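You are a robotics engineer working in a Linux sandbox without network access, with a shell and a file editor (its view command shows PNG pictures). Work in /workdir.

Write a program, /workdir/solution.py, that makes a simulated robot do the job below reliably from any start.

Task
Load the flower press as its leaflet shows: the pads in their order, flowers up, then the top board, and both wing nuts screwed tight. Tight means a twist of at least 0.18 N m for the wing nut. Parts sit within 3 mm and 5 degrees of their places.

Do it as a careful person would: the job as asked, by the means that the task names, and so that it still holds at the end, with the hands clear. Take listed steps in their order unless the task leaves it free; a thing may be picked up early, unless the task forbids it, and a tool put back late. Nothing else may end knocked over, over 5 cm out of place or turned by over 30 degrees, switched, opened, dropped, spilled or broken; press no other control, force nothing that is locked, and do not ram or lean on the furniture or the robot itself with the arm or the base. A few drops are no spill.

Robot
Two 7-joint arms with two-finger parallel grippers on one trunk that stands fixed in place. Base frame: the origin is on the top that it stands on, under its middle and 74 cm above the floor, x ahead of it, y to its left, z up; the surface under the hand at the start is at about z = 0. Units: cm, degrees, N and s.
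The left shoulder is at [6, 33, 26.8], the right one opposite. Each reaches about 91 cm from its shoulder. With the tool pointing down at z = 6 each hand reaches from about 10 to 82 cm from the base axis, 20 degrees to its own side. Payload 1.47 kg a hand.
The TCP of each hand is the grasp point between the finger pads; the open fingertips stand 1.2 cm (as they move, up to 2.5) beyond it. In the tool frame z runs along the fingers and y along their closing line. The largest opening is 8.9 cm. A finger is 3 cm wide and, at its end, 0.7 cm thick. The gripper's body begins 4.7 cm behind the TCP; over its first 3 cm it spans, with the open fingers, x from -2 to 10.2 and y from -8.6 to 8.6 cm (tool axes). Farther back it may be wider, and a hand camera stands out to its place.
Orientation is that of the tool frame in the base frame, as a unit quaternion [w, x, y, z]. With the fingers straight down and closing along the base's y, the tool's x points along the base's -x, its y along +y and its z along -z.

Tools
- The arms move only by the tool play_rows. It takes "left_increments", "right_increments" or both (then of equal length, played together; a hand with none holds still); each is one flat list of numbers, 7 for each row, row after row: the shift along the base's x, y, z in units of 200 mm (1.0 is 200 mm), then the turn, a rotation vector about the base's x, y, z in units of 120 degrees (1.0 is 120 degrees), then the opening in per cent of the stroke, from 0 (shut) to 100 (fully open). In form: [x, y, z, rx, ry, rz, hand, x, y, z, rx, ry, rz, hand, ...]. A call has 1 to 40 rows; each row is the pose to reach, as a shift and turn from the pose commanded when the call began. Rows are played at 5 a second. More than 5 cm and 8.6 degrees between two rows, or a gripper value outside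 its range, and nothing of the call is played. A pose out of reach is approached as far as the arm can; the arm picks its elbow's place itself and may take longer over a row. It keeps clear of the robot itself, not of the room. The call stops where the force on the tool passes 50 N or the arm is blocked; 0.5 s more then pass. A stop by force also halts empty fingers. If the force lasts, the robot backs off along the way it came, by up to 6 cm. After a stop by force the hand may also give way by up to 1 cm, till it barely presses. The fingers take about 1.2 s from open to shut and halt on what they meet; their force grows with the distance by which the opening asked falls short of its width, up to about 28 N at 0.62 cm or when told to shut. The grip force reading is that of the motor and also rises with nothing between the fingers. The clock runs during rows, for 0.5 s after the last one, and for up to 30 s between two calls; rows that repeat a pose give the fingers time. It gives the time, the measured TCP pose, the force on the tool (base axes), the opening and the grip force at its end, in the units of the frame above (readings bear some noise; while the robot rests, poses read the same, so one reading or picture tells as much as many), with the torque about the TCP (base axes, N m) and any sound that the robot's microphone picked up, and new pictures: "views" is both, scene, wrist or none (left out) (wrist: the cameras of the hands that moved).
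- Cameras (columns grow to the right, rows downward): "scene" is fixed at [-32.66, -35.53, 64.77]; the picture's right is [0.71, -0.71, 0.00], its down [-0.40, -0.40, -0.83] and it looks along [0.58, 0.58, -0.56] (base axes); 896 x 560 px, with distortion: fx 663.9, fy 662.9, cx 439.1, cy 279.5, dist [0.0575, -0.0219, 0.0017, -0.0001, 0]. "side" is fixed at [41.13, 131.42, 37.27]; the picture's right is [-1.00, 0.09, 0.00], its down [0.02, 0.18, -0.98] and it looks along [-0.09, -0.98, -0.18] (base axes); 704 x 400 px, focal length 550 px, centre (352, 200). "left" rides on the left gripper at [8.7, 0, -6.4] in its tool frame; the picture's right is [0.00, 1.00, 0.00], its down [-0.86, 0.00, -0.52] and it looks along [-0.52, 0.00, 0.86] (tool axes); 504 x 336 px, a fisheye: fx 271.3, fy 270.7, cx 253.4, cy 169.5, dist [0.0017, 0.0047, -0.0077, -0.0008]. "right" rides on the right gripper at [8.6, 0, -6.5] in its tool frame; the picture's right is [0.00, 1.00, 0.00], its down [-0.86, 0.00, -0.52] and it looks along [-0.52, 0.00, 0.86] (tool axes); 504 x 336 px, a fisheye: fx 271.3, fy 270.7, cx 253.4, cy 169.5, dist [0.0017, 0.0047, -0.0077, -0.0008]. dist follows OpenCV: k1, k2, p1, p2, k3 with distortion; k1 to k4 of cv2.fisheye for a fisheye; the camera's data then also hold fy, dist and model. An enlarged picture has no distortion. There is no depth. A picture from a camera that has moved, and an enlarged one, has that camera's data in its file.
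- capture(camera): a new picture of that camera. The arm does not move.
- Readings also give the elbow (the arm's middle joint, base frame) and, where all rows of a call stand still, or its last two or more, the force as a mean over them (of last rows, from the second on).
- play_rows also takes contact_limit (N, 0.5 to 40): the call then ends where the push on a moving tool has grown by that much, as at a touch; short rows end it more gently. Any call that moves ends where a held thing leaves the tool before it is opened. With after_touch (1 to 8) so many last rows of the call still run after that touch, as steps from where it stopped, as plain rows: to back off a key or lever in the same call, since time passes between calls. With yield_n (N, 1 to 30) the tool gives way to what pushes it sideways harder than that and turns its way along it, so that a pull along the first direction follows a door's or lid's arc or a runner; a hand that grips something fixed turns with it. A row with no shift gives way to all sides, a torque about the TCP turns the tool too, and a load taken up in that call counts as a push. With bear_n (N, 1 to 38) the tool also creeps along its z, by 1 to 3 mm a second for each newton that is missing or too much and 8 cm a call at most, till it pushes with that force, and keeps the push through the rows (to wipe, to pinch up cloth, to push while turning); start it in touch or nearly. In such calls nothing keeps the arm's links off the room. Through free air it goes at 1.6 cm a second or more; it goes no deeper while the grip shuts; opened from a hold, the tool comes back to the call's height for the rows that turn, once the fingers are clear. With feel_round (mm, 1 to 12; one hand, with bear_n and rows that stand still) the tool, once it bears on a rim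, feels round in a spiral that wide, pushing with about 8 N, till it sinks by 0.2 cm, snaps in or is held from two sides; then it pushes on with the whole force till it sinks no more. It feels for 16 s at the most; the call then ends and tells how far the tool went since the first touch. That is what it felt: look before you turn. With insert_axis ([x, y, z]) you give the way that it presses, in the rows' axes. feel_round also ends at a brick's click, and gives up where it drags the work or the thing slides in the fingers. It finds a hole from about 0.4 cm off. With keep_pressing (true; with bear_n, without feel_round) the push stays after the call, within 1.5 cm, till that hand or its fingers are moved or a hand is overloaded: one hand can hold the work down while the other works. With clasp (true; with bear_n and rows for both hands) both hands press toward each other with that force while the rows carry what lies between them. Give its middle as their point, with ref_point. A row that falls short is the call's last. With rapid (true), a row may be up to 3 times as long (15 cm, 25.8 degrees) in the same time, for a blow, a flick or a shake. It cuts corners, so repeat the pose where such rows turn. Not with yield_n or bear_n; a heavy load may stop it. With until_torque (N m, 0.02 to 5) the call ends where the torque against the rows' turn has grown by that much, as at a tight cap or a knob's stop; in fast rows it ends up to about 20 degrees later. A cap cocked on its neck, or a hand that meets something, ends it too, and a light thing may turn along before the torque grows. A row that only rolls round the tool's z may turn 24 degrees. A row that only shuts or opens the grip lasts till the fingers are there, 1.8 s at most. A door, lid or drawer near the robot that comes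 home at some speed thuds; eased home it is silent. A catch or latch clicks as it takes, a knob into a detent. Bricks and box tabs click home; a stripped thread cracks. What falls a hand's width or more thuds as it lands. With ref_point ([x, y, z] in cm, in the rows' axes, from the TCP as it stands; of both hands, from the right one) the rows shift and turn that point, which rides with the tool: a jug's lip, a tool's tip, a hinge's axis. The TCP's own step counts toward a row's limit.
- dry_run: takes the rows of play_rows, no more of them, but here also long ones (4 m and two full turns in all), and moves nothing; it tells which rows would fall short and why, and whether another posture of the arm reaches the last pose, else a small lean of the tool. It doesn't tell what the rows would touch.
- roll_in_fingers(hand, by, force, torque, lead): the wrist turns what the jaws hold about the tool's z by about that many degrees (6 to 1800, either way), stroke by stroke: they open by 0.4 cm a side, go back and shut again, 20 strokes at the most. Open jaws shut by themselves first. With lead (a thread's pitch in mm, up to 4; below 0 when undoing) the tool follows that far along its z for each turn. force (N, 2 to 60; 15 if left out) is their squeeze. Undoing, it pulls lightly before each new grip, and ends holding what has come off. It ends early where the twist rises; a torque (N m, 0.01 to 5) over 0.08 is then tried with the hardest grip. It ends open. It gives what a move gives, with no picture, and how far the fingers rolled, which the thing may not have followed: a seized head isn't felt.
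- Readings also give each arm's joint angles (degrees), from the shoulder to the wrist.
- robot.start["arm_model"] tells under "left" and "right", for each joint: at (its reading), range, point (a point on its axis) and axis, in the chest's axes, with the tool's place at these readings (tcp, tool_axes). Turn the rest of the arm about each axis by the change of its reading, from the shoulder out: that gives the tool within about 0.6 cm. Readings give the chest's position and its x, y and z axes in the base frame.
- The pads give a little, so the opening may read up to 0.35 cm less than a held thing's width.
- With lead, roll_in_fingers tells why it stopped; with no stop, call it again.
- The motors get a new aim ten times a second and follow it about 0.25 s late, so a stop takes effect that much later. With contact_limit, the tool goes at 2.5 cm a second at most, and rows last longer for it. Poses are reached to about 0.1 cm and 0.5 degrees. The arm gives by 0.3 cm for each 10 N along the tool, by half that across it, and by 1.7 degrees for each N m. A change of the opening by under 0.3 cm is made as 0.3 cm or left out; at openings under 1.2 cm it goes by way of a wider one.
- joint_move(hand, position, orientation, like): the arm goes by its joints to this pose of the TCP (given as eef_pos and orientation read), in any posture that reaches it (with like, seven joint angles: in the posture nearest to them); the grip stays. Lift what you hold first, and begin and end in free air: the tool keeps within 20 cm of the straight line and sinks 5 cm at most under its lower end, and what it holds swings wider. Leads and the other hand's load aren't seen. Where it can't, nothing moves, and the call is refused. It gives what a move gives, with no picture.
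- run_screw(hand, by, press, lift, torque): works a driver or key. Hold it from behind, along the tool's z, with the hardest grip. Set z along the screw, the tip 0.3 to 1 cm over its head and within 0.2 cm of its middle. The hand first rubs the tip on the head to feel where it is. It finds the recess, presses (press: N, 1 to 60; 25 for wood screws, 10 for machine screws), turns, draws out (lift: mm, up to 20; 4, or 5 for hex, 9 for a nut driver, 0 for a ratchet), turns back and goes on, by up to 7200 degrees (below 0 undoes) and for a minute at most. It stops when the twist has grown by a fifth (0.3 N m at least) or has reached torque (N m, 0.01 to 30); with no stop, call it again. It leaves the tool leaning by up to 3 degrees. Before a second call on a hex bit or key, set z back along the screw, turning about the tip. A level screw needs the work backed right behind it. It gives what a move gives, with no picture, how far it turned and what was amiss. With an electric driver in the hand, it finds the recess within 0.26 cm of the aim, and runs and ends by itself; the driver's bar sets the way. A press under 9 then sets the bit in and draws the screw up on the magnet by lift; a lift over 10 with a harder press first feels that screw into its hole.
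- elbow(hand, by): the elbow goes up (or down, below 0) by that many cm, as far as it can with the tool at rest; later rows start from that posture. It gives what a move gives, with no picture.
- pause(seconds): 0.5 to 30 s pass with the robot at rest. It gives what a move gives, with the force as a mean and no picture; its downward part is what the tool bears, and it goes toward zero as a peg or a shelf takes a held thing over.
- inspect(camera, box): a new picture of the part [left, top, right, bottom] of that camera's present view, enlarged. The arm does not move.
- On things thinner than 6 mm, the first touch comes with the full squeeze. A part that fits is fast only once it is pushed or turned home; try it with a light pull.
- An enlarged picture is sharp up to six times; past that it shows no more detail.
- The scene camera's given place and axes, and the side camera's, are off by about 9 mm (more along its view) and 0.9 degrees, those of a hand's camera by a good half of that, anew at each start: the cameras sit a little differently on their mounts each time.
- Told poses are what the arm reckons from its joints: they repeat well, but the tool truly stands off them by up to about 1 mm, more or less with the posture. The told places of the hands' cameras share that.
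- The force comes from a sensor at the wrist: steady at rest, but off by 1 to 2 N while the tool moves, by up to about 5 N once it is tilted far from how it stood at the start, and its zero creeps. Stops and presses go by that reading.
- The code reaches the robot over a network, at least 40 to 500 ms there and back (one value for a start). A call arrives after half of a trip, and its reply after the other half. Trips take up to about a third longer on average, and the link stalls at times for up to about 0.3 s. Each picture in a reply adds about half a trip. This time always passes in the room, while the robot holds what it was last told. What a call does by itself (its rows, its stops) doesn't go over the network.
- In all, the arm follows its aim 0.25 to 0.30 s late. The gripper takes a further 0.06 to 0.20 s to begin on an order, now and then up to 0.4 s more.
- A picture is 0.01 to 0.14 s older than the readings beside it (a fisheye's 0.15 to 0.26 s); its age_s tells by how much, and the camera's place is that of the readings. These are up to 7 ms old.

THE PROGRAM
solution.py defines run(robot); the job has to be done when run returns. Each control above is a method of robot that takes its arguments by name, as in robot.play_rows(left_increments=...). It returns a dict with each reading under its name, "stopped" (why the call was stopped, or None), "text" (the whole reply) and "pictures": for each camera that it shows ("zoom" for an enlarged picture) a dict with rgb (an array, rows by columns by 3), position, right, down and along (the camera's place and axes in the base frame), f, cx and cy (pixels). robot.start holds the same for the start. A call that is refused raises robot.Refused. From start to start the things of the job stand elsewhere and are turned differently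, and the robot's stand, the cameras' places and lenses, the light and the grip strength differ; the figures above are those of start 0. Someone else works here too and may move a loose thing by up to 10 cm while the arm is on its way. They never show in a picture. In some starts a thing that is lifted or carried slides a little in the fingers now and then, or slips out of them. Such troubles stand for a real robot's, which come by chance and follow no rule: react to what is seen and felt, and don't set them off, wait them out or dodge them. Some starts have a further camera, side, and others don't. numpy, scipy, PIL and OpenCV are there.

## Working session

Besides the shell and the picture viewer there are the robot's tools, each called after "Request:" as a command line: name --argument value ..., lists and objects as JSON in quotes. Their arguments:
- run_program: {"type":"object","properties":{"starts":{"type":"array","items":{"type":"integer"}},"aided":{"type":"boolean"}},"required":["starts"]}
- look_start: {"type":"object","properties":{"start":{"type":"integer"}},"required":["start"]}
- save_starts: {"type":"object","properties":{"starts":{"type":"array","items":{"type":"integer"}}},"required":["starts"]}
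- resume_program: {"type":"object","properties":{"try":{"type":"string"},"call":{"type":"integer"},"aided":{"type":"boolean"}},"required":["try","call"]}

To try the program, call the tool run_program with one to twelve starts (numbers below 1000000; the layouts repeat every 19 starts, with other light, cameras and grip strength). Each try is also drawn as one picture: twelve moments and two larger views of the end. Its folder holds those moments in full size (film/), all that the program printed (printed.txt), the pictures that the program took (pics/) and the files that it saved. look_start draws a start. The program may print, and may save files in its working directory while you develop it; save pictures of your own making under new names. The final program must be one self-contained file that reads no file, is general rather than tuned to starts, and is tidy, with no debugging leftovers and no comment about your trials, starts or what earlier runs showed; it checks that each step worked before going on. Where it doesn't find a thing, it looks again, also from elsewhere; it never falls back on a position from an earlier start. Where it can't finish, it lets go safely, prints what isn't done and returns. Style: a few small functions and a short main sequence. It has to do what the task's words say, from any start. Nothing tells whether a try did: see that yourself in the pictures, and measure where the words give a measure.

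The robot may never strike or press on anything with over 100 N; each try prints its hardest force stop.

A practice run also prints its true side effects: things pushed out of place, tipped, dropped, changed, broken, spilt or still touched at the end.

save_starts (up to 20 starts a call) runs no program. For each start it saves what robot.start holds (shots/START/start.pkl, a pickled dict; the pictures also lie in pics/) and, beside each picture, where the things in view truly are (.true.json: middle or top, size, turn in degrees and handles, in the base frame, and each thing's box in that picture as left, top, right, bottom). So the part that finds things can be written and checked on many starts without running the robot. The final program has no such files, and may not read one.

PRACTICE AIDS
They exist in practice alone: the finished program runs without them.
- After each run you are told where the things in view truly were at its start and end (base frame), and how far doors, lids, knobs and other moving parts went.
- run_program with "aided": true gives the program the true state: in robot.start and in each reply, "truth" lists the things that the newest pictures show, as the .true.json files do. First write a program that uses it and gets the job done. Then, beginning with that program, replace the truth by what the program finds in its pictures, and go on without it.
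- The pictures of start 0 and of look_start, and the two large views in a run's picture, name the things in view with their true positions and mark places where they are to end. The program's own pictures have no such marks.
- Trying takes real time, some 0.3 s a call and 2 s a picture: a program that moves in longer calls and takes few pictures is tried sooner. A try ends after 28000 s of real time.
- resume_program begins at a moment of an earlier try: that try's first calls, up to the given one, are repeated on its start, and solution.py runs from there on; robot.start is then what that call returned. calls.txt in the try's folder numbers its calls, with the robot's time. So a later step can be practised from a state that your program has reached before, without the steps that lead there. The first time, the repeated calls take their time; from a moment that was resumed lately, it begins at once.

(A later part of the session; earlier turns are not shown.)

```bash
cd /workdir/dev && cat p3_find.py p4_arm.py
```

```text
# ---------------------------------------------------------------- finding the parts

CELL = 0.2
FLOOR = grid(np.arange(2, 52, CELL), np.arange(-36, 62, CELL), [0])[:, :, 0]
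FACE = Shape(1.0).marking(rectangle(LENGTH, WIDTH), 0)
FACE.marking(rectangle(LENGTH, WIDTH)[[1, 2]], 0).marking(rectangle(LENGTH, WIDTH)[[3, 0]], 0)
SLABS = {name: stack_shape([name]) for name in KINDS}
NUT = nut_shape()
BOLT = Shape(0.15).prism(circle(0.4), -1.6, -0.25, rims=False).marking(circle(0.3), 0)


def lookup(chart, points):
    """The values of a chart over FLOOR under the points."""
    cells = np.round((points[..., :2] - FLOOR[0, 0, :2]) / CELL).astype(int)
    return chart[np.clip(cells[..., 0], 0, chart.shape[0] - 1), np.clip(cells[..., 1], 0, chart.shape[1] - 1)]


def widen(chart, by):
    size = 2 * round(by / CELL) + 1
    return cv2.dilate(np.float32(chart), cv2.getStructuringElement(cv2.MORPH_ELLIPSE, (size, size)))


def height_chart(parts):
    heights, sky = np.zeros(FLOOR.shape[:2]), np.array([0, 0, 1e5])
    for part in parts:
        near = norm(FLOOR[..., :2] - part.pose[:2, 3], axis=2) < LENGTH * 0.7
        heights[near] = np.maximum(heights[near], sky[2] * (1 - part.entry(sky, FLOOR[near])))
    return heights


def find_ground(views):
    """The level of the table and of the green craft board, as a chart over FLOOR."""
    floor = FLOOR + [0, 0, MAT_HEIGHT]
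    layers = [np.where(view.shows(floor)[..., None], view.colours(floor), np.nan) for view in views]
    red, green, blue = np.moveaxis(np.ma.median(np.ma.masked_invalid(layers), 0).filled(0), -1, 0)
    mask = np.uint8((green > 1.18 * red) & (green > blue) & (blue > 0.55 * green))
    _, labels, stats, _ = cv2.connectedComponentsWithStats(cv2.morphologyEx(mask, cv2.MORPH_OPEN, np.ones((3, 3))))
    cells = np.argwhere((labels > 0) & (stats[labels, cv2.CC_STAT_AREA] > 12 / CELL ** 2))
    need(len(cells), "the craft board is not in sight")
    corners = cv2.boxPoints(cv2.minAreaRect(np.int32(cells[:, ::-1])))
    return cv2.fillConvexPoly(np.zeros_like(mask), np.int32(corners * 16), 1, shift=4) * MAT_HEIGHT


def lay_flat(part, ground, tolerance):
    """Holds the part to the ground in later fits, if that bears it level and it lies about so."""
    level = shift(*part.pose[:2, 3]) @ turn(z=heading(part.pose[:, 0])) @ turn(x=180 * (tilt(part.pose) > 90))
    height = lookup(ground, part.points).max()
    level, borne = grounded(part.shape, level, height), lookup(ground, level[:2, 3] + circle(1.5)).min() == height
    flat = borne and abs(carry(level, part.shape.edges[:, 0]) - part.points).max() < tolerance
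    if flat:
        part.pose, part.spread = level, FLAT
    return flat


def identify(views, face, others=(), names=KINDS):
    """Tells by its colours which slab shows a face at this pose, and which way round it lies: (misfit, name, pose)."""
    spots = (grid([-8.4, -6.7, 6.7, 8.4], [-2, -1.3, 1.3, 2]), grid([-5.5, -3, -1, 1], [-2.1, 2.1]),
             circle(0.75, 3.4), circle(0.75, -3.4))
    colours = []
    for spot in spots:
        points = carry(face, np.c_[spot.reshape(-1, 2), np.full(spot.size // 2, 0.05)])
        seen = np.concatenate([view.colours(points)[view.shows(points, others)] for view in views])
        colours.append(np.median(seen, 0) if len(seen) else [np.nan] * 3)
    options = []
    for name in names:
        thickness, body, card, petal = KINDS[name]
        for expected, doubt, T in (([body, card, petal, card], 0, shift(z=-thickness)),
                                   ([body, card, card, petal], 0, shift(z=-thickness) @ turn(z=180)),
                                   ([body] * 4, 0.02, turn(x=180))):
            ratios = np.ma.masked_invalid(np.log(np.add(colours, 50) / np.add(expected, 50)))
            options.append((doubt + (ratios.std() + ratios.mask.mean() / 3 if ratios.count() else 1), name, face @ T))
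    return min(options, key=itemgetter(0))


def find_faces(view, level=1.6):
    """Poses of what looks like a slab's upper face, about flat and near this level."""
    centre = pose(view.onto(carry(view.tool, [7, 0, 0]), level))
    faces = []
    for score, T in search(view, FACE, [centre @ turn(z=a) for a in range(0, 180, 3)], 28, CELL, 300):
        if score > 0.76 and all(apart(T, other) > 4 for other in faces):
            faces.append(T)
    return faces


def appraise(views, face, spread=LOOSE):
    """Names and fits the slab with this upper face: (merit, part)."""
    for reach in (0.8, 0.5):
        misfit, name, T = identify(views, face)
        part = Part(name, SLABS[name], T, spread)
        share = fit([part], views, reach)
        face = part.pose @ inv(T) @ face
    return share - 2 * misfit, part


def refit(part, views, others=()):
    """Fits a slab or stack, if need be from several poses near its own; returns the share of its edges found."""
    best, nudges = (-1, None), product((0, -0.6, 0.6), (0, -6, 6))
    ray = (part.middle - views[0].eye) / norm(part.middle - views[0].eye)
    if part.spread is HELD:
        starts = [part.pose @ shift(x) for x in sorted(range(-7, 8), key=abs)]
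    elif part.spread is FLAT:
        starts = [part.pose @ shift(y=step) @ turn(z=angle / 2) for step, angle in nudges]
    else:
        starts = [pose(step * ray) @ part.pose @ turn(x=angle) for step, angle in nudges]
    for part.pose in starts:
        fit([part], views, 0.8, others)
        best = max(best, (fit([part], views, 0.3, others), part.pose), key=itemgetter(0))
        if best[0] > (0.72 if part.spread is LOOSE else 0.85):
            break
    share, part.pose = best
    return share


def settle(part, views, ground, others=()):
    """Fits a slab or stack, flat on the ground unless it clearly lies otherwise; returns the share of edges found."""
    start, part.spread = part.pose, LOOSE
    share = refit(part, views, others)
    options = [] if lay_flat(part, ground, 0.5) else [(share - 0.15, part.pose, LOOSE)]
    for part.pose in (start, part.pose):
        if lay_flat(part, ground, 0.7):
            options.append((refit(part, views, others), part.pose, FLAT))
    _, part.pose, part.spread = ranked(options)[0]
    return fit([part], views, 0.3, others)


def calibrate(views, mount, ground):
    """Finds the camera's offset from the slabs that the views show, and from the levels that they lie on."""
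    parts, matches = {}, []
    for merit, part, view in ranked((*appraise([v], face, LYING), v) for v in views for face in find_faces(v)):
        first = parts.get(part.name, part)
        if merit > 0.35 and apart(first.pose, part.pose) < 2.5:
            parts[part.name], m = first, match(view, part, 0.2)
            way = np.sign(first.pose[:3, 0] @ part.pose[:3, 0])
            matches.append(m._replace(part=first, points=m.points * [way, way, 1]))
    need(len(parts) > 2, "too few parts are in sight")
    for tolerance in (1, 0.3, 0.1):
        solve(matches, {part: part.pose for part in parts.values()}, tolerance, mount)
    need(sum(lay_flat(part, ground, 2.5) for part in parts.values()) > 1, "too few parts lie flat")
    for tolerance in (1, 0.3):
        solve(matches, {part: part.pose for part in parts.values()}, tolerance, mount)
    return fit(list(parts.values()), views, 0.3, mount=mount)


def find_slabs(views, levels, leaflet):
    """The best candidate for each kind of slab, by name. What stands high beyond this x is a picture on the leaflet."""
    faces, slabs = [], {}
    for view, level in product(views, levels):
        faces += [T for T in find_faces(view, level) if all(apart(T, other) > 0.5 for other in faces)]
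    for merit, part in ranked(appraise(views, face) for face in faces):
        printed = part.middle[0] > leaflet and part.middle[2] > 2.5
        if merit > 0.2 and not printed and part.name not in slabs and refit(part, views, list(slabs.values())) > 0.5:
            slabs[part.name] = part
    return slabs


def rests(part, heights, tolerance):
    """Whether the part lies on what the chart shows, neither sunk into it nor floating over it."""
    gaps = part.points[:, 2] - lookup(heights, part.points)
    return np.percentile(gaps, 10) > -tolerance and gaps.min() < tolerance


def find_tumbled(views, name, spot, heights, others):
    """The slab of this name near the spot, however it lies, or None. The last two views are close ones."""
    turns = [turn(z=yaw) @ turn(x=roll) for yaw, roll in product(range(0, 180, 4), range(0, 360, 20))]
    faces, found = (shift(z=KINDS[name].thickness), turn(x=180)), [(0.5, None)]
    for view, z in product(views[-2:], (1, 3, 5.5, 8)):
        hits = search(view, SLABS[name], [shift(*spot[:2], z) @ T for T in turns], 12, 0.25, 200)
        slabs = [Part(name, SLABS[name], T) for _, T in hits]
        for slab in [slab for slab in slabs if rests(slab, heights, 1.5)][:10]:
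            fit([slab], views, 0.8, others)
            sides = [identify(views, slab.pose @ face, [slab, *others], [name]) for face in faces]
            misfit, _, slab.pose = min(sides, key=itemgetter(0))
            found.append(((fit([slab], views, 0.4, others) - 2 * misfit) * rests(slab, heights, 0.5), slab))
    return ranked(found)[0][1]


def find_nut_spots(views, parts, levels):
    """Places above the levels where the views agree on a small thing yellower than its surroundings, best first."""
    points = FLOOR + (np.nan_to_num(levels) + 0.7)[..., None] * [0, 0, 1]
    shown = np.array([view.shows(points, parts) for view in views]) & np.isfinite(levels)
    red, green, blue = np.moveaxis([view.colours(points) + 10 for view in views], -1, 0)
    yellow = np.maximum(100 * np.log((red + green) / blue), 20)
    usual = np.max([median_filter(yellow, size) for size in ((1, 45, 1), (1, 1, 45))], 0)
    brass = shown * np.clip((yellow - 20 - usual) / 30, 0, 1)
    near, far = (cv2.GaussianBlur(brass.sum(0) / (shown.sum(0) + 0.5), (0, 0), r / CELL) for r in (0.7, 2.5))
    votes = np.float32(near - 1.5 * far)
    peaks = (votes == widen(votes, 1.5)) & (votes > 0.05)
    return points[peaks][np.argsort(-votes[peaks])]


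def rest_on(nut, view, levels, tolerance=0.7):
    """Size tells distance only roughly: slides the nut along the line of sight onto a level that is near."""
    rise = min(np.array(levels) - nut.points[:, 2].min(), key=abs)
    if abs(rise) < tolerance:
        nut.pose = pose(view.onto(nut.middle, nut.middle[2] + rise) - nut.middle) @ nut.pose


def locate(part, view, poses, radius, others=(), keep=6):
    """Puts a small part where it fits best within the radius of the poses; returns the share of its edges found."""
    best = (0, part.pose)
    for _, part.pose in search(view, part.shape, poses, radius, 0.07, keep):
        fit([part], [view], 0.35, others)
        best = max(best, (fit([part], [view], 0.12, others), part.pose), key=itemgetter(0))
    share, part.pose = best
    return share


def turned_about(T):
    return [T @ turn(z=angle) for angle in (0, -4, 4)]


def find_nut(view, spot, ground, others):
    """The nut near this spot, however it lies, or None."""
    upright = [turn(z=a) for a in range(0, 180, 6)]
    tipped = [turn(z=a) @ turn(y=b) @ turn(z=c) for a, b, c in
              product(range(0, 360, 20), range(20, 160, 20), range(0, 180, 22))]
    found = [(0.62, None)]
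    for turns in (upright, tipped):
        nut = Part("wing nut", NUT, pose(spot))
        found.append((locate(nut, view, [pose(spot) @ T @ shift(z=-1) for T in turns], 1.6, others, 10), nut))
        rest_on(nut, view, lookup(ground, nut.points))
        if found[-1][0] > 0.66:
            break
    return ranked(found)[0][1]


# ---------------------------------------------------------------- the arms

OPEN, HIGH, TOUCH = 8.88, 14, 6
ROW_UNITS = np.array([20, 20, 20, 120, 120, 120, OPEN / 100])


class Arm:
    """One arm, its gripper and its camera. The aim is the pose last commanded, the tool the pose measured."""

    def __init__(self, robot, side, resting):
        self.robot, self.side, self.resting = robot, side, np.array(resting, float)
        self.model = {key: np.array(value) for key, value in robot.start["arm_model"][side].items()}
        self.foot = self.model["point"][0, :2]
        self.read(robot.start)
        self.aim, self.opening, self.mount = self.tool, OPEN, np.zeros(6)
        self.camera = View(robot.start["pictures"][side], self.tool, self.gap, self.mount)

    def read(self, reply):
        position, orientation, self.force, self.moment, self.gap, self.joints = (
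            np.array(reply[f"{self.side}_{key}"])
            for key in ("eef_pos", "orientation", "wrist_force", "moment", "finger_gap", "joint angles"))
        self.tool = pose(position, Rotation.from_quat(np.roll(orientation, -1)).as_matrix())
        self.stopped = reply["stopped"] or ""

    def call(self, name, **arguments):
        try:
            return getattr(self.robot, name)(**arguments)
        except self.robot.Refused as refusal:
            raise Setback(f"{name} was refused: {refusal}") from None

    def forward(self, joints):
        """The tool's pose at these joint angles, and how each joint moves it."""
        T, axes, points = pose(self.robot.start["chest position"]), [], []
        for axis, point, angle in zip(self.model["axis"], self.model["point"], joints - self.model["at"]):
            axes.append(T[:3, :3] @ axis)
            points.append(carry(T, point))
            T = T @ pose(point) @ turn(*axis * angle) @ pose(-point)
        T = T @ pose(self.model["tcp"], self.model["tool_axes"].T)
        return T, np.c_[np.radians(np.cross(axes, T[:3, 3] - points)), axes].T

    def posture(self, T):
        """Joint angles that reach the pose with the elbow up, or None."""
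        sense, bearing = np.sign(self.model["axis"][0, 2]), heading(T[:2, 3] - self.foot)
        joints = np.array([sense * bearing, 0, 0, 125, 0, 55, sense * wrap(bearing - 90 - heading(T[:, 1]))])
        weights = np.array([1, 1, 1, 0.2, 0.2, 0.2])
        for _ in range(30):
            now, rates = self.forward(joints)
            error, rates = offset(now, T) * weights, rates * weights[:, None] * [1, 1, 0, 1, 1, 1, 1]
            if norm(error) < 0.05:
                joints[6] = wrap(joints[6])
                low, high = self.model["range"].T
                return joints if ((joints > low + 9) & (joints < high - 9)).all() else None
            step = np.linalg.solve(rates.T @ rates + 2e-4 * np.eye(7), rates.T @ error)
            joints = joints + step * min(1, 25 / abs(step).max())
        return None

    def travel(self, T, joints=None):
        """Goes through free air by the joints; in pieces where the tool would swing wide or sag, or finds no way."""
        joints = self.posture(T) if joints is None else joints
        need(joints is not None, "a pose is out of reach")
        swung, straight = self.forward((self.joints + joints) / 2)[0], (self.tool[:3, 3] + T[:3, 3]) / 2
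        halfway, stray = pose(straight, swung[:3, :3]), swung[:3, 3] - straight
        divisible = apart(self.tool, T) > 12 and self.posture(halfway) is not None
        if (divisible and (norm(stray) > 4 or stray[2] < -0.7)) or not self.swing(T, joints):
            need(divisible, f"the {self.side} arm finds no way")
            self.travel(halfway)
            self.travel(T, joints)

    def swing(self, T, joints):
        """One move by the joints; tells whether the robot took it on."""
        orientation = np.roll(Rotation.from_matrix(T[:3, :3]).as_quat(), 1)
        if norm(offset(self.aim, T)) > 0.01:
            try:
                self.read(self.call("joint_move", hand=self.side, position=T[:3, 3].tolist(),
                                    orientation=orientation.tolist(), like=joints.tolist()))
            except Setback:
                return False
            self.aim = self.tool if self.stopped else T
            need(not self.stopped and apart(self.tool, T) < 1, f"the {self.side} arm fell short: {self.stopped}")
        return True

    def glide(self, way, count, **limits):
        """Shifts and turns the tool evenly over so many rows, or till one of the limits stops it."""
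        count = int(np.clip(np.ceil(count), 1, 40))
        rows = np.c_[np.outer(np.arange(1, count + 1) / count, way), np.full(count, self.opening)] / ROW_UNITS
        self.read(self.call("play_rows", **{f"{self.side}_increments": rows.ravel().tolist()}, **limits))
        if "row's line" in self.stopped:
            way = way * (offset(self.aim, self.tool) @ way) / (way @ way)
        elif self.stopped:
            way = offset(self.aim, self.tool)
        self.aim = pose(self.aim[:3, 3] + way[:3], turn(*way[3:])[:3, :3] @ self.aim[:3, :3])
        need(not self.stopped or "asked" in self.stopped, self.stopped)

    def move(self, T):
        way = offset(self.aim, T)
        self.glide(way, max(norm(way[:3]) / 2.5, norm(way[3:]) / 6))

    def feel(self, T, step=0.5):
        """Moves slowly toward the pose and stops at a touch; tells whether it got there freely."""
        way, force = offset(self.aim, T), self.force
        self.glide(way, max(norm(way[:3]) / step, norm(way[3:]) / 6), contact_limit=TOUCH)
        return apart(self.tool, T) < 0.4 and norm(self.force - force) < TOUCH / 2

    def rise(self, z=HIGH):
        if self.aim[2, 3] < z - 0.1:
            self.move(raised(self.aim, z))

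    def grip(self, opening):
        self.opening = min(opening, OPEN)
        self.glide(np.zeros(6), 1)

    def close_on(self, width):
        self.grip(width - 1 if width > 3 else 0)
        return self.holds(width)

    def holds(self, width):
        return abs(self.gap - width) < min(0.4, 0.6 * width)

    def rest(self):
        self.rise()
        self.travel(self.forward(self.resting)[0], self.resting)

    def look(self, point=None):
        """A picture of the hand's camera; given a point, an enlarged one of what is around it."""
        self.read(self.call("pause", seconds=0.5))
        if point is None:
            picture = self.call("capture", camera=self.side)["pictures"][self.side]
        else:
            self.camera.tool = self.tool
            centre, half = self.camera.project(point), 3.4 * self.camera.lens["f"] / norm(point - self.camera.eye)
            box = np.clip([centre - half, centre + half], 0, self.camera.image.shape[1::-1])
            picture = self.call("inspect", camera=self.side, box=box.astype(int).ravel().tolist())["pictures"]["zoom"]
        return View(picture, self.tool, self.gap, self.mount)


# ---------------------------------------------------------------- ways to take hold

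Grasp = namedtuple("Grasp", "pose width opening")
BOSS, WING, WING_TIPS, CLEAR_OF_WINGS = 1.8, 0.36, 3.9, 4.8


def grasp_at(point, yaw, lean, width, depth, slack=1.4):
    """Fingers that close across the yaw and reach this deep past a point of the part."""
    return Grasp(pose(point) @ facing(yaw, lean) @ shift(z=depth - finger_reach(width)), width, max(width, BOSS) + slack)


def hand_points(grasp):
    """Points of the hand that could meet something as it comes down and closes."""
    across, side = np.linspace(-1.5, 1.5, 5), np.array([-0.5, 0.5])
    tips = [grid(across, side * (gap + thickness), [finger_reach(gap)])
            for gap, thickness in product((grasp.width, grasp.opening), (0.3, 1.4))]
    knuckles = grid(across, side * (grasp.opening + 4.4), [finger_reach(grasp.opening) - 2.4])
    body = grid([-2, -1, 0, 1, 2], np.linspace(-8.6, 8.6, 19), [-4.7])
    camera = grid(np.linspace(2.2, 10.2, 9), [-2.4, -1.2, 0, 1.2, 2.4], [-4.7])
    wrist = [np.c_[circle(5.3), np.full(24, z)] for z in (-13, -21, -29)]
    return np.concatenate([points.reshape(-1, 3) for points in (*tips, knuckles, body, camera, *wrist)])


SLAB_GRASPS = [grasp_at((x, 0, 0.6), yaw, lean, WIDTH, depth - abs(lean) / 50, slack)
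               for slack, places in ((1.4, (0, 2, -2, 4, -4)), (0.6, (0, 2, -2, 4, -4)), (1.4, (6.5, -6.5)))
               for lean, depth, x, yaw in product((0, 20, -20), (0.48, 0.2), places, (0, 180))]
FLIP_GRASPS = [grasp_at((x, 0, z), yaw, lean, WIDTH, 0)
               for lean, z in ((64, 1.4), (56, 1.3)) for x, yaw in ((-7, 0), (7, 180))]
FACE_DOWN_GRASPS = [grasp._replace(pose=shift(z=0.9) @ turn(x=180) @ grasp.pose) for grasp in FLIP_GRASPS + SLAB_GRASPS]
BOLT_GRASPS = [grasp_at((x, 0, 5.5), yaw, lean, 0.8, 2.5, slack=2.5)
               for lean in (0, 15, -15, 30, -30) for x in (-HOLE, HOLE) for yaw in (90, -90)]
PRESS_GRASPS = [grasp_at((x, 0, 5.3), yaw, 0, WIDTH + 0.15, 2.1, slack=2.2) for x in (0, 2, -2) for yaw in (0, 180)]
NUT_GRASPS = [grasp_at((0, 0, z), yaw, lean, width, depth) for lean in (0, 15, -15, 30, -30)
              for z, width, depth in ((0.6, BOSS, 0.4 - abs(lean) / 70), (1.7, WING, 0.25 - abs(lean) / 50)) for yaw in (0, 180)]
TURNING_GRASPS = [grasp_at((0, 0, z), yaw + way, lean, width, depth)
                  for z, yaw, width in ((0.6, 0, BOSS), (1.55, 90, WING_TIPS)) for depth in (0.5, 0.3, 0.1)
                  for lean in range(-180, 180, 10) for way in (0, 180)]
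```

```bash
cd /workdir/dev && sed -n 1,330p p5_job.py
```

```text
# ---------------------------------------------------------------- the bench

TOUR = np.array([[26, 44, 0, 25], [24, 18, 0, 25], [24, -12, 0, 25], [28, 0, -90, 20], [27, 20, -160, 15]])
WORKPLACE = np.array([30, 4])


class Bench:
    """Keeps track of what lies where, and moves it about."""

    def __init__(self, robot):
        self.left = Arm(robot, "left", [60, 0, -110, 80, 0, 100, 0])
        self.right = Arm(robot, "right", [0, -5, 0, 80, 0, 95, 0])
        self.right.model["range"][1, 0] = -24  # keeps this elbow from swinging back toward the wall
        self.right_shoulder = np.r_[self.right.foot + [0, 8], robot.start["chest position"][2]]
        self.layers, self.press, self.slabs, self.nuts = [BASE], None, {}, []
        self.ground, self.known, self.calibrated = None, False, False
        self.held, self.dropped, self.missed = None, None, []
        self.random, self.surveys = np.random.default_rng(0), 0

    def parts(self, without=None):
        return [part for part in (self.press, *self.slabs.values(), *self.nuts) if part not in (None, without)]

    def bolt(self, end, z=BOLT_TIP):
        return self.press.pose @ shift(end * HOLE, 0, z)

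    def far_edge(self):
        return FLOOR[self.ground > 0, 0].max()

    def column_distances(self, points):
        return norm(points[..., None, :2] - [self.left.foot, self.right.foot, (0, 0)], axis=-1)

    def press_stands_level(self):
        return self.press.spread is FLAT and np.ptp(lookup(self.ground, self.press.points)) == 0

    def obstacles(self, without=None):
        return widen(np.maximum(self.ground, height_chart(self.parts(without))), 0.2)

    def allows(self, arm, T, grasp, heights):
        """Whether the hand fits at this pose, clear of the parts, the leaflet and the robot's columns."""
        points = carry(T, hand_points(grasp))
        floor = np.maximum(lookup(heights, points) - 0.05, 1.4 * (points[:, 0] - self.far_edge() - 0.5))
        clear = (self.column_distances(points) > [8, 8, 6.5]).all() and norm(points - self.right_shoulder, axis=1).min() > 10
        return ((points[:, 2] > floor).all() and clear and T[2, 2] < -0.4 and abs(T[2, 1]) < 0.55
                and arm.posture(T) is not None and arm.posture(raised(T, HIGH)) is not None)

    # ---- looking

    def look_at(self, point, zoom=False):
        """A view of the point from above, or from as near above it as the left hand gets."""
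        arm, heights = self.left, self.obstacles()
        arm.rise()
        for lean, swing in product((0, 30, 55), (0, 45, -45, 90, -90, 135, -135, 180)):
            T = pose(point) @ facing(heading(arm.aim[:, 0]) + swing, lean) @ shift(2 + lean / 12, 0, -12 - lean / 7)
            if self.allows(arm, T, SLAB_GRASPS[0], heights + 4):
                arm.travel(T)
                return arm.look(point if zoom else None)
        raise Setback("there is no place to look from")

    def survey(self):
        """Looks the whole bench over, from other places each time."""
        self.right.rest()
        self.left.rise()
        views = []
        for x, y, yaw, lean in TOUR + self.random.uniform(-1, 1, TOUR.shape) * [2, 4, 30, 5] * min(self.surveys, 1):
            if self.left.posture(shift(x, y, 26) @ facing(yaw, lean)) is not None:
                self.left.travel(shift(x, y, 26) @ facing(yaw, lean))
                views.append(self.left.look())
        self.surveys += 1
        if not self.calibrated:
            self.left.mount[:] = 0
            self.calibrated = calibrate(views, self.left.mount, find_ground(views)) > 0.6
            need(self.calibrated, "the views do not agree")
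        self.ground = find_ground(views)
        self.slabs = find_slabs(views, {1.6, stack_height(self.layers)}, self.far_edge())
        due = ORDER[len(self.layers) - 1:][:1]
        if due and due[0] not in self.slabs and self.dropped is not None:
            self.find_dropped(views, due[0])
        self.find_press(views, self.layers)
        self.find_nuts(views)
        self.known = True

    def find_dropped(self, views, name):
        """Looks from two sides for a slab near where the hand last let go."""
        spot = np.r_[self.dropped[:2, 3] + self.random.uniform(-3, 3, 2), 10]
        views += [self.look_at(spot + side * self.dropped[:3, 1] * [1, 1, 0]) for side in (-6, 6)]
        others = [part for part in (self.press, *self.slabs.values()) if part and part.name not in self.layers]
        slab = find_tumbled(views, name, spot, np.maximum(self.ground, height_chart(others)), others)
        need(slab, f"the {name} is not in sight")
        self.slabs[name] = slab

    def appraise_press(self, views, layers, T):
        """How well the views show a press with these layers near this pose: (share, part)."""
        kind, loose = KINDS[layers[-1]], [slab for slab in self.slabs.values() if slab.name not in layers]
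        if kind.petal == kind.face and self.press and T[:, 0] @ self.press.pose[:, 0] < 0:
            T = T @ turn(z=180)
        press = Part("press", stack_shape(layers), T)
        share = settle(press, views, self.ground, loose)
        face = press.pose @ shift(z=stack_height(layers))
        _, name, top = identify(views, face, loose)
        tallies = name == layers[-1] and (kind.petal == kind.face or norm(offset(top, face)) < 90)
        covered = lookup(height_chart(loose), press.points).max() > face[2, 3]
        return share * ((tallies or covered) and -0.25 < press.points[:, 2].min() < 2), press

    def find_press(self, views, layers):
        """Finds the press with these layers, where it was or under a slab like its topmost."""
        starts = [self.press.pose] if self.press else []
        if layers[-1] in self.slabs:
            starts.append(self.slabs[layers[-1]].pose @ shift(z=-stack_height(layers[:-1])))
        for share, press in (self.appraise_press(views, layers, T) for T in starts if T[2, 3] > -0.4):
            if share > 0.5:
                self.layers, self.press = layers, press
                self.slabs = {name: slab for name, slab in self.slabs.items() if name not in layers}
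                return
        raise Setback("the press is not to be seen as it should be")

    def check_press(self, *added):
        self.find_press([self.look_at(self.press.pose[:3, 3] + [0, 0, 5])], [*self.layers, *added])

    def find_nuts(self, views):
        self.nuts = []
        beyond = FLOOR[..., 0] > self.far_edge() + 2
        levels = np.where(beyond | (widen(height_chart(self.parts()), 0.6) > 0), np.nan, 0.6)
        spots = list(find_nut_spots(views, self.parts(), levels)[:6])
        if self.layers == list(KINDS):
            top = height_chart([self.press])
            spots[:0] = [self.bolt(end)[:3, 3] for end in (-1, 1)]
            spots += list(find_nut_spots(views, self.parts(), np.where(top > 0, top, np.nan))[:2])
        for spot in spots:
            if len(self.nuts) < 2 and all(norm(spot - nut.middle) > 2 for nut in self.nuts):
                with suppress(Setback):
                    nut = find_nut(self.look_at(spot, zoom=True), spot, self.ground, self.parts())
                    self.nuts += [nut] if nut and all(norm(nut.middle - other.middle) > 1 for other in self.nuts) else []

    def look_again(self, part):
        """Measures the part anew from where the left hand is; it has to lie as it did."""
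        before = part.points
        if part.shape is NUT:
            view = self.left.look(part.middle)
            share = locate(part, view, turned_about(part.pose), 0.8, self.parts(part))
            rest_on(part, view, lookup(self.ground, part.points))
        else:
            share = settle(part, [self.left.look()], self.ground, self.parts(part))
        need(share > 0.45 and abs(part.points - before).max() < 1.2, f"the {part.name} is not where it was")

    # ---- moving

    def places(self, part, yaws=range(0, 360, 30)):
        """Level poses for the part, those with room about them and near the workplace first."""
        free = (height_chart(self.parts(part)) == 0) & (self.column_distances(FLOOR) > [22, 14, 14]).all(-1)
        room = cv2.distanceTransform(np.uint8(free), cv2.DIST_L2, 5) * CELL
        sizes = part.shape.edges[:, 0, :2].max(0) + (1 if part is self.press else 2.4)
        patch = grid(*(np.linspace(-size, size, 9) for size in sizes), [0])
        options = []
        for x, y, yaw in product(range(24, 36, 2), range(-24, 16), yaws):
            points = carry(shift(x, y) @ turn(z=yaw), patch)
            under, clearance = lookup(self.ground, points), lookup(room, points).min()
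            if np.ptp(under) == 0 and clearance > 1:
                effort = norm(WORKPLACE - [x, y]) / 8 + abs(wrap(yaw - heading(part.pose[:, 0]))) / 300
                merit = min(clearance, 6) - effort - abs(np.sin(np.radians(yaw))) + self.random.uniform(0, 0.3)
                options.append((merit, shift(x, y, under.max()) @ turn(z=yaw)))
        return [T for _, T in ranked(options)]

    def plan(self, part, grasps, goals, arms):
        """The first arm, grasp and goal that suit both where the part lies and the goal, or None."""
        heights = self.obstacles(part)
        for arm in arms:
            usable = [grasp for grasp in grasps if self.allows(arm, part.pose @ grasp.pose, grasp, heights)
                      and all(norm(offset(part.pose @ grasp.pose, T)) > 1.5 for T in self.missed)]
            for goal, grasp in product(goals, usable):
                if self.allows(arm, shift(z=0.6) @ goal @ grasp.pose, grasp, heights):
                    return arm, grasp, goal
        return None

    def approach(self, arm, part, grasp):
        """Brings the hand to just short of the grasp, with a last look on the way."""
        (self.right if arm is self.left else self.left).rest()
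        arm.rise()
        arm.grip(grasp.opening)
        arm.travel(raised(part.pose @ grasp.pose @ shift(z=-3), max(HIGH, part.points[:, 2].max() + 6)))
        if arm is self.left:
            self.look_again(part)
        need(arm.feel(part.pose @ grasp.pose @ shift(z=-3)), f"the hand met something over the {part.name}")

    def pick(self, arm, part, grasp):
        """Takes the part and lifts it over everything else."""
        self.missed.append(part.pose @ grasp.pose)
        self.approach(arm, part, grasp)
        T = part.pose @ grasp.pose
        need(arm.feel(T), f"the hand met something over the {part.name}")
        need(arm.close_on(grasp.width), f"the fingers missed the {part.name}")
        self.missed.pop()
        self.held = arm, T
        below = [other for other in self.parts(part) if not (part is self.press and self.bolt_under(other))]
        lift = max([MAT_HEIGHT, *(other.points[:, 2].max() for other in below)]) + 1.3 - part.points[:, 2].min()
        arm.move(shift(z=max(lift, 1.5)) @ T)
        need(arm.holds(grasp.width), f"the {part.name} slipped from the fingers")

    def put(self, arm, T):
        """Sets down what the arm holds, with the tool at about this pose."""
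        arm.travel(raised(shift(z=1.5) @ T, arm.aim[2, 3]))
        arm.feel(shift(z=-1) @ T)
        self.release(arm)

    def release(self, arm, by=1.8):
        if self.held:
            self.dropped, self.held = self.held[0].tool, None
        arm.grip(arm.gap + by)
        arm.rise(np.clip(arm.aim[2, 3] + 3, HIGH, HIGH + 4))

    def relocate(self, part, grasps, goals):
        """Carries the part to the first goal that a hand can take it to; failing that, frees it for the next go."""
        plan, self.known = self.plan(part, grasps, goals, (self.left, self.right)), False
        if plan is None:
            self.missed.clear()
            return self.drag(part)
        arm, grasp, goal = plan
        self.pick(arm, part, grasp)
        if abs(tilt(goal) - tilt(part.pose)) > 20:
            arm.rise(BOLT_TIP + 1 + norm(part.points - (part.pose @ grasp.pose)[:3, 3], axis=1).max())
        if arm.aim[0, 3] < WORKPLACE[0] - 4:
            arm.move(shift(WORKPLACE[0] - arm.aim[0, 3]) @ arm.aim)
        self.put(arm, goal @ grasp.pose)
        part.pose = goal

    def drag(self, part):
        """Draws a part that the fingers do not fit around toward the open, by a light press on its top."""
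        bounds = (FLOOR[..., 0] > self.far_edge() + 1) | (FLOOR[..., 1] > FLOOR[self.ground > 0, 1].max())
        heights = np.where(bounds | (self.column_distances(FLOOR) < 8).any(-1), HIGH, self.obstacles(part))
        crowd, options = widen(heights, 2), []
        for x, y in np.r_[circle(4), circle(8)]:
            path = part.points + np.linspace(0.2, 1, 9)[:, None, None] * [x, y, 0]
            blocked, crowded = (lookup(chart, path) > path[..., 2] + 0.3 for chart in (heights, crowd))
            remote = norm(part.middle[:2] + [x, y] - WORKPLACE)
            options.append((-10 * blocked.mean() - crowded[-1].mean() - remote / 100, shift(x, y) @ part.pose))
        top = shift(*part.middle[:2], lookup(height_chart([part]), part.middle))
        touches = [Grasp(inv(part.pose) @ top @ facing(yaw, lean) @ shift(z=-finger_reach(0)), 0, 0)
                   for lean, yaw in product((0, 25), range(0, 360, 45))]
        plan = self.plan(part, touches, [goal for _, goal in ranked(options)[:6]], (self.left, self.right))
        need(plan, f"no hand gets at the {part.name}")
        arm, touch, goal = plan
        self.approach(arm, part, touch)
        need(not arm.feel(shift(z=-1) @ part.pose @ touch.pose), f"the fingers missed the {part.name}")
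        arm.glide(offset(part.pose, goal), apart(part.pose, goal) / 0.4, bear_n=3, insert_axis=[0, 0, -1])
        arm.aim = arm.tool
        self.release(arm)

    def set_aside(self, part, grasps):
        """Puts a part that is awkward to take in the open, as upright as the hand can turn it."""
        T = turn(z=-heading(part.pose[:, 0])) @ pose(axes=part.pose[:3, :3])
        axes = [np.cross(T[:3, 2], [0, 0, 1]) + [1e-9, 0, 0]] if tilt(T) < 160 else [T[:3, 1], -T[:3, 1]]
        places = [place for yaw in (90, 270, 0, 180, 45, 135, 225, 315) for place in self.places(part, [yaw])[:3]]
        left_overs = (0, 12, 24, 33, 90, 180) if part.shape is NUT else (0, 55, 70, 180)
        goals = [place @ grounded(part.shape, turn(*axis / norm(axis) * max(0, tilt(T) - left_over)) @ T, 0)
                 for left_over, place, axis in product(left_overs, places, axes)]
        self.relocate(part, sorted(grasps, key=lambda grasp: (part.pose @ grasp.pose)[2, 2].round(1)), goals)

    def bolt_under(self, nut):
        """The end of the press (-1 or 1) whose bolt the nut sits on, else 0."""
        x, y, z = (inv(self.press.pose) @ nut.pose)[:3, 3]
        return int(np.sign(x)) if norm([abs(x) - HOLE, y]) < 0.8 and 5.5 < z < 8.4 and tilt(nut.pose) < 20 else 0

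    def let_go(self):
        """Puts back what is still held, opens both hands and lifts them."""
        self.known = False
        if self.held and self.held[0].gap > self.held[0].opening + WING / 2:
            arm, home = self.held
            try:
                self.put(arm, home)
            except Setback:
                with suppress(Setback):
                    arm.feel(shift(z=home[2, 3] - arm.aim[2, 3]) @ arm.aim)
        for arm in (self.left, self.right):
            with suppress(Setback):
                self.release(arm, by=3)


# ---------------------------------------------------------------- the steps; each tells whether it is done

TIGHT, SEATED, NUT_DROP, TRIES = 0.3, 0.08, 0.75, 12
NUT_PROBES = [shift(0.14 * x, 0.14 * y) for x, y in
              ((0, 0), (1, 0), (-1, 0), (0, 1), (0, -1), (2, 0), (-2, 0), (1, 1), (-1, -1), (1, -1), (-1, 1))]
SLAB_PROBES = [shift(0.15 * x, 0.15 * y) @ turn(z=yaw) for x, y, yaw in
               ((0, 0, 0), (0, 1, 0), (0, -1, 0), (0, 0, 1), (0, 0, -1), (1, 0, 0), (-1, 0, 0))]


def set_out_base(bench):
    """Brings the base to a level place where the left hand can work over it."""
    press = bench.press
    in_reach = press.pose[0, 3] > 22 and norm(press.points[:, :2] - bench.left.foot, axis=1).min() > 22
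    if in_reach and bench.press_stands_level():
        press.pose = press.pose @ turn(z=180 * (press.pose[0, 0] < 0))
        return True
    bench.relocate(press, BOLT_GRASPS, bench.places(press)[:80])
    return False


def lower_onto(arm, seats, drop, step):
    """Lowers the tool to each pose in turn, till what it holds sinks in instead of catching on a bolt's tip."""
    for T in seats:
        arm.move(shift(z=drop + 0.5) @ T)
        arm.feel(shift(z=-0.4) @ T, step)
        if arm.tool[2, 3] < T[2, 3] + min(drop / 2, 0.6):
            return True
    return False


def thread_slab(bench, slab, grip):
    """Measures the held slab beside the press and lowers it over the bolts; tells whether it went down."""
    arm, press = bench.left, bench.press
    arm.rise((press.pose @ shift(z=BOLT_TIP + 1.3) @ grip)[2, 3])
    sides = [press.pose @ shift(0, y, BOLT_TIP + 1.3) @ grip for y in (-8.5, 8.5)]
    arm.travel(min(sides, key=lambda T: apart(T, arm.tool) + 100 * (arm.posture(T) is None)))
    view = arm.look()
    slab.pose, slab.spread = arm.tool @ inv(grip), HELD
    need(arm.holds(WIDTH) and refit(slab, [view]) > 0.5, f"the {slab.name} is not in the fingers as it was")
    need(refit(press, [view], [slab]) > 0.45, "the press is not where it was")
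    grip[:] = inv(slab.pose) @ arm.tool
    slab.pose = press.pose @ shift(z=stack_height(bench.layers))
    arm.move(press.pose @ shift(z=BOLT_TIP + 1.3) @ grip)
    return lower_onto(arm, [slab.pose @ probe @ grip for probe in SLAB_PROBES], BOLT_TIP - stack_height(bench.layers), 0.4)


def load(bench, name):
    if name not in bench.layers:
        need(name in bench.slabs, f"the {name} is not in sight")
        slab, seat = bench.slabs[name], bench.press.pose @ shift(z=stack_height(bench.layers))
        plan = bench.plan(slab, SLAB_GRASPS, [seat], [bench.left])
        if plan is None:
```

```bash
cd /workdir/dev && sed -n '331,$p' p5_job.py; cat harness.py preset.py drop.py build.sh
```

```text
            bench.set_aside(slab, SLAB_GRASPS + FACE_DOWN_GRASPS)
            return False
        arm, grasp, _ = plan
        bench.pick(arm, slab, grasp)
        grip = grasp.pose.copy()
        need(any(thread_slab(bench, slab, grip) for _ in range(2)), f"the {name} does not go over the bolts")
        bench.release(arm)
        del bench.slabs[name]
        bench.check_press(name)
    return True


def thread_nut(bench, nut, grasp, seat):
    """Measures the held nut over its bolt and lowers it, probing about where it catches on the tip."""
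    arm, bolt = bench.left, Part("bolt", BOLT, shift(z=NUT_DROP) @ seat, FLAT)
    arm.travel(shift(z=2) @ bolt.pose @ grasp.pose)
    view = arm.look(bolt.pose[:3, 3] + [0, 0, 1])
    nut.pose = arm.tool @ inv(grasp.pose)
    level = nut.points[:, 2].min()
    need(locate(nut, view, turned_about(nut.pose), 0.8) > 0.5, "the wing nut is not in the fingers as it was")
    need(locate(bolt, view, [bolt.pose], 1, [nut]) > 0.5, "the bolt is not where it was")
    rest_on(nut, view, [level], 0.25)
    grip, nut.pose = inv(nut.pose) @ arm.tool, shift(*bolt.pose[:2, 3] - seat[:2, 3]) @ seat
    return lower_onto(arm, [nut.pose @ probe @ grip for probe in NUT_PROBES], NUT_DROP, 0.2)


def grip_nut(bench, end, height):
    """Closes the left hand on the nut of this bolt, with the fingertips this far above the top board."""
    arm, tip = bench.left, bench.bolt(end)[:3, 3]
    arm.rise()
    arm.grip(CLEAR_OF_WINGS)
    arm.travel(pose(tip + [0, 0, 9]) @ facing(90))
    nut = find_nut(arm.look(tip), tip, bench.ground, [bench.press])
    need(nut and bench.bolt_under(nut) == end, "no wing nut sits on the bolt")
    level = bench.bolt(end, stack_height(KINDS))[2, 3] + height + finger_reach(BOSS)
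    T = shift(*nut.pose[:2, 3], level) @ facing((heading(nut.pose[:, 0]) + 90) % 180 - 90)
    arm.travel(shift(z=4) @ T)
    need(arm.feel(T), "the hand met something over the wing nut")
    need(arm.close_on(BOSS), "the fingers missed the wing nut")
    return T[:3, 3]


def stroke(arm, station, torque, pace, sink):
    """Turns the gripped nut on, by half a turn at most; tells whether the twist reached the torque."""
    swing = heading(arm.aim[:, 0]) + 90
    if swing < 10:
        arm.grip(CLEAR_OF_WINGS)
        arm.glide(np.r_[station - arm.aim[:3, 3], 0, 0, 180], 8)
        arm.grip(0)
        swing = heading(arm.aim[:, 0]) + 90
    need(arm.holds(BOSS), "the fingers lost the wing nut")
    arm.glide(np.array([0, 0, -sink * swing / 180, 0, 0, -swing]), swing / pace,
              until_torque=max(0.03, float(torque - arm.moment[2])))
    return bool(arm.stopped)


def start_nut(bench, end):
    """Puts a wing nut on this bolt and turns it till a light pull shows that the thread holds."""
    arm = bench.left
    if end not in map(bench.bolt_under, bench.nuts):
        loose = [nut for nut in bench.nuts if not bench.bolt_under(nut)]
        need(loose, "a wing nut is not in sight")
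        nut = min(loose, key=lambda nut: tilt(nut.pose))
        seats = [pose(bench.bolt(end, BOLT_TIP - NUT_DROP)[:3, 3]) @ turn(z=yaw) for yaw in (90, -90)]
        plan = bench.plan(nut, NUT_GRASPS[:2], seats, [arm])
        if plan is None:
            bench.set_aside(nut, NUT_GRASPS + TURNING_GRASPS)
            return False
        _, grasp, seat = plan
        bench.pick(arm, nut, grasp)
        need(thread_nut(bench, nut, grasp, seat), "the wing nut does not go over the bolt")
        bench.release(arm)
    station = grip_nut(bench, end, 0.7)
    any(stroke(arm, station, SEATED, 22.5, 0.15) for _ in range(8))
    arm.move(shift(z=0.6) @ arm.aim)
    pull = -arm.force[2]
    arm.move(shift(z=-0.5) @ arm.aim)
    bench.release(arm, by=3)
    pull += arm.force[2]
    bench.check_press()
    return pull > 0.6


def fence_at(T, end):
    """Where the right hand straddles this end of a press in the pose T."""
    return T @ shift(end * HOLE, 0, stack_height(KINDS)) @ facing(90 - 90 * end, -15)


def workable(bench, T, end):
    """Whether, with the press in the pose T, the left hand gets at this end and the right hand at the other."""
    hands = (bench.left, T @ shift(end * HOLE, 0, 9.2) @ facing(-heading(T[:, 0]))), (bench.right, fence_at(T, -end))
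    return abs(T[1, 0]) < 0.35 and all(bench.allows(*hand, NUT_GRASPS[0], bench.ground) for hand in hands)


def tighten(bench, end):
    """Turns this nut tight while the right hand keeps the press from turning along."""
    left, right, press = bench.left, bench.right, bench.press
    if not (bench.press_stands_level() and workable(bench, press.pose, end)):
        places = [T for T in bench.places(press, (0, 180))
                  if all(workable(bench, T @ turn(z=slack), either) for slack, either in product((-8, 8), (-1, 1)))]
        bench.relocate(press, PRESS_GRASPS, places[:20])
        return False
    station, fence = grip_nut(bench, end, 0.3), fence_at(press.pose, -end)
    right.grip(8)
    right.travel(shift(z=8) @ fence)
    need(right.feel(fence), "the right hand met something over the press")
    right.grip(WIDTH + 0.5)
    resists = partial(stroke, left, station, TIGHT, 4.5, 0.06)
    tight = any(resists() and resists() for _ in range(20))
    bench.release(left, by=3)
    bench.release(right)
    right.rest()
    bench.check_press()
    return tight


def attempt(bench, step):
    """Repeats a step till it is done, and looks the bench over after each setback."""
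    for _ in range(TRIES):
        try:
            if not bench.known:
                bench.survey()
            if step(bench):
                return True
        except Setback as trouble:
            print("Setback:", trouble)
            bench.let_go()
    return False


def run(robot):
    bench = Bench(robot)
    steps = [("set out the base", set_out_base),
             *((f"load the {name}", partial(load, name=name)) for name in ORDER),
             ("start the first wing nut", partial(start_nut, end=-1)),
             ("start the second wing nut", partial(start_nut, end=1)),
             ("tighten the first wing nut", partial(tighten, end=-1)),
             ("tighten the second wing nut", partial(tighten, end=1))]
    while steps and attempt(bench, steps[0][1]):
        steps.pop(0)
    bench.let_go()
    print("Not done: " + ", ".join(label for label, _ in steps) if steps else "The press is loaded and tight.")


# ======== development harness (not part of the final program)
import pickle, time, inspect as _inspect
np.set_printoptions(precision=2, suppress=True, linewidth=220)
_LOG, _TRUTH, _CLOCK = [], {}, [0]
import builtins
_TRACE, _BRIEF = open('trace.txt', 'w'), []
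def print(*a):
    builtins.print(*a, file=_TRACE, flush=True)
    if str(a[0]).startswith(('Setback', 'Not done', 'The press is l', 'clock')): _BRIEF.append('%s:%s' % (int(_CLOCK[0]), ' '.join(map(str, a)).replace('Setback: ', '')[:60]))
def _where():
    return '<'.join(f.function for f in _inspect.stack()[2:7] if f.function not in ('call', 'glide', 'swing', '_call', '<genexpr>', '_wrapped', '<lambda>', 'attempt', 'run', '_run'))
_old_call = Arm.call
def _call(self, name, **k):
    r = _old_call(self, name, **k)
    s = self.side; _CLOCK[0] = r.get('clock', _CLOCK[0])
    if _CLOCK[0] > 1700: raise SystemExit('clock cap')
    nuts = [t for t in r.get('truth') or [] if t['name'] == 'wing nut']
    for t in r.get('truth') or []: _TRUTH[t['name']] = t
    if nuts: _TRUTH['nuts'] = nuts
    if name in ('capture', 'inspect'):
        _LOG.append(dict(tag=_where(), cam=s, pic=list(r['pictures'].values())[0], tool=self.tool, gap=self.gap, mount=self.mount.copy(), truth=r.get('truth'), clock=_CLOCK[0]))
        print('   . %s pic %d %s' % (_CLOCK[0], len(_LOG) - 1, _where()))
    elif name != 'pause':
        q = r[s + '_orientation']; T = pose(r[s + '_eef_pos'], Rotation.from_quat(np.roll(q, -1)).as_matrix())
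        extra = [l[:150] for l in r['text'].split('\n') if l and not l.startswith(('left_', 'right_', 'clock', 'chest', 'stopped', 'truth', 'hardest', 'stops so')) and 'joints allow' not in l]
        print('   . %s %s %s %s yaw %.0f lean %.0f F %s Mz %.2f gap %.2f J %s %s %s' % (_CLOCK[0], s[0], _where(), np.array(r[s + '_eef_pos']), heading(T[:, 1]) + 90, 180 - tilt(T), np.array(r[s + '_wrist_force']), r[s + '_moment'][2], r[s + '_finger_gap'], np.round(r[s + '_joint angles']).astype(int), (r['stopped'] or '')[11:75], extra or ''))
    return r
Arm.call = _call
def _err(p):
    if p.shape is NUT:
        c = carry(p.pose, [0, 0, 1.1]); ts = _TRUTH.get('nuts')
        t = min(ts, key=lambda t: norm(c - t['centre'])) if ts else None
    else:
        t = _TRUTH.get(BASE if p.name == 'press' else p.name); c = carry(p.pose, [0, 0, 4 if p.name in ('press', BASE) else KINDS[p.name].thickness / 2])
    return '%s %s y%.0f t%.0f%s%s' % (p.name[:6], c, heading(p.pose[:, 0]), tilt(p.pose), ' F' * (p.spread is FLAT), '' if t is None else ' err %s y%.1f t%d' % (c - t['centre'], wrap(2 * (heading(p.pose[:, 0]) - t['yaw'])) / 2, t['tilt']))
def _wrap(owner, name, after):
    old = owner[name] if isinstance(owner, dict) else getattr(owner, name)
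    def _wrapped(*a, **k):
        t = time.process_time(); r = old(*a, **k); text = after(r, *a, **k)
        if text: print('%s %s [%.1fs] %s' % (_CLOCK[0], name, time.process_time() - t, text))
        return r
    owner.__setitem__(name, _wrapped) if isinstance(owner, dict) else setattr(owner, name, _wrapped)
_G = globals()
_wrap(Bench, 'survey', lambda r, b: 'mount %s layers %d\n      ' % (b.left.mount, len(b.layers)) + '\n      '.join(_err(p) for p in b.parts()))
_wrap(Bench, 'look_again', lambda r, b, p: _err(p))
_wrap(Bench, 'appraise_press', lambda r, b, v, l, T: r[0] and '%d %.2f %s' % (len(l), r[0], _err(r[1])))
_wrap(Bench, 'plan', lambda r, b, p, *a: p.name + (' none' if r is None else ' %s grasp %s w%.1f goal %s y%.0f t%.0f' % (r[0].side, twist(r[1].pose @ turn(x=180)), r[1].width, r[2][:3, 3], heading(r[2][:, 0]), tilt(r[2]))))
_wrap(_G, 'find_tumbled', lambda r, *a: str(r and _err(r)))
_wrap(_G, 'calibrate', lambda r, *a: '%.2f' % r)
_wrap(_G, 'find_nut', lambda r, v, s, *a: '%s -> %s' % (s, r and _err(r)))
_wrap(_G, 'thread_slab', lambda r, b, s, g: '%s grip %s press %s' % (r, twist(g @ turn(x=180) @ turn(z=180 * (g[0, 0] < 0))), _err(b.press)))
_wrap(_G, 'thread_nut', lambda r, b, n, g, s: '%s bolt-seat %s' % (r, n.pose[:2, 3] - s[:2, 3]))
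for _n in ('set_out_base', 'load', 'start_nut', 'tighten'): _wrap(_G, _n, lambda r, b, **k: '==> %s %s' % (r, k))
_wrap(_G, 'locate', lambda r, p, v, *a: _inspect.stack()[2].function == 'thread_nut' and '%s %.2f in tool %s' % (p.name, r, twist(inv(v.tool @ shift(z=2.68) @ turn(x=180)) @ p.pose @ turn(z=180 * (p.pose[:, 0] @ v.tool[:, 0] < 0)))))
_run = run
def run(robot):
    try: _run(robot)
    except SystemExit: print('Not done: clock cap')
    finally:
        pickle.dump(_LOG, open('log.pkl', 'wb')); print('clock', _CLOCK[0], 'cpu %.0f' % time.process_time()); builtins.print(' | '.join(_BRIEF[:5] + ['...'] * (len(_BRIEF) > 8) + _BRIEF[5:][-3:]))

# ======== resume preset (development only)
_P = {}
_old_init, _old_attempt, _SKIP = Bench.__init__, attempt, [0]
def _init(self, robot):
    lines = open('/workdir/dev/preset.txt').read().strip().split('\n'); _P.update(eval(lines[0])); _SKIP[0] = _P.get('skip', 0); print(lines[0])
    open('/workdir/dev/preset.txt', 'w').write('\n'.join(lines[1:] or lines))
    st = pickle.load(open('/workdir/shots/%d/start.pkl' % _P['start'], 'rb'))
    for k in ('arm_model', 'pictures', 'chest position'): robot.start[k] = st[k]
    _old_init(self, robot)
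    for a in (self.left, self.right): a.opening = min(OPEN, float(a.gap)); a.camera.told = View(st['pictures'][a.side], pose(st[a.side + '_eef_pos'], Rotation.from_quat(np.roll(st[a.side + '_orientation'], -1)).as_matrix()), 8, a.mount).told
    self.left.mount[:] = _P['mount']; self.calibrated = True; self.layers = list(KINDS)[:_P['layers']]
    x, y, z, yaw = _P['press']; self.press = Part('press', stack_shape(self.layers), shift(x, y, z) @ turn(z=yaw), FLAT)
Bench.__init__ = _init
def attempt(bench, step):
    _SKIP[0] -= 1
    if _SKIP[0] < -_P.get('steps', 99): raise SystemExit
    return _SKIP[0] >= 0 or _old_attempt(bench, step)

# ======== drop a held slab near the press and log the views (development only)
def _run(robot):
    b = Bench(robot); a = b.left; a.opening = 4.6
    P = b.press.pose; side = np.sign((inv(P) @ a.tool)[1, 3])
    if 'dy' in _P: a.move(shift(*(P[:3, 1] * side * (_P['dy'] - 8.5) + P[:3, 0] * _P.get('dx', 0))) @ a.aim)
    b.dropped = a.tool; a.grip(7.5); a.rise(); b.known = False
    if _P.get('go'):
        name = ORDER[len(b.layers) - 1]
        print('Not done: ', _old_attempt(b, partial(load, name=name))); return
    views = []
    for x, y, yaw, lean in TOUR:
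        a.travel(shift(x, y, 26) @ facing(yaw, lean)); views.append(a.look())
    b.ground = find_ground(views)
    b.look_at(P[:3, 3] + [0, 0, 10])
    t = _TRUTH[ORDER[len(b.layers) - 1]]; print('Not done:', t['centre'], t['yaw'], t['tilt'])
#!/bin/bash
cd /workdir; cat dev/p1_geo.py dev/p2_see.py dev/p3_find.py dev/p4_arm.py dev/p5_job.py > dev/clean.py
if [ "$1" = clean ]; then cp dev/clean.py solution.py; elif [ -n "$1" ]; then cat dev/clean.py dev/harness.py "${@/#/dev/}" > solution.py; else cat dev/clean.py dev/harness.py > solution.py; fi
python3 -m py_compile solution.py && wc -l dev/clean.py
```

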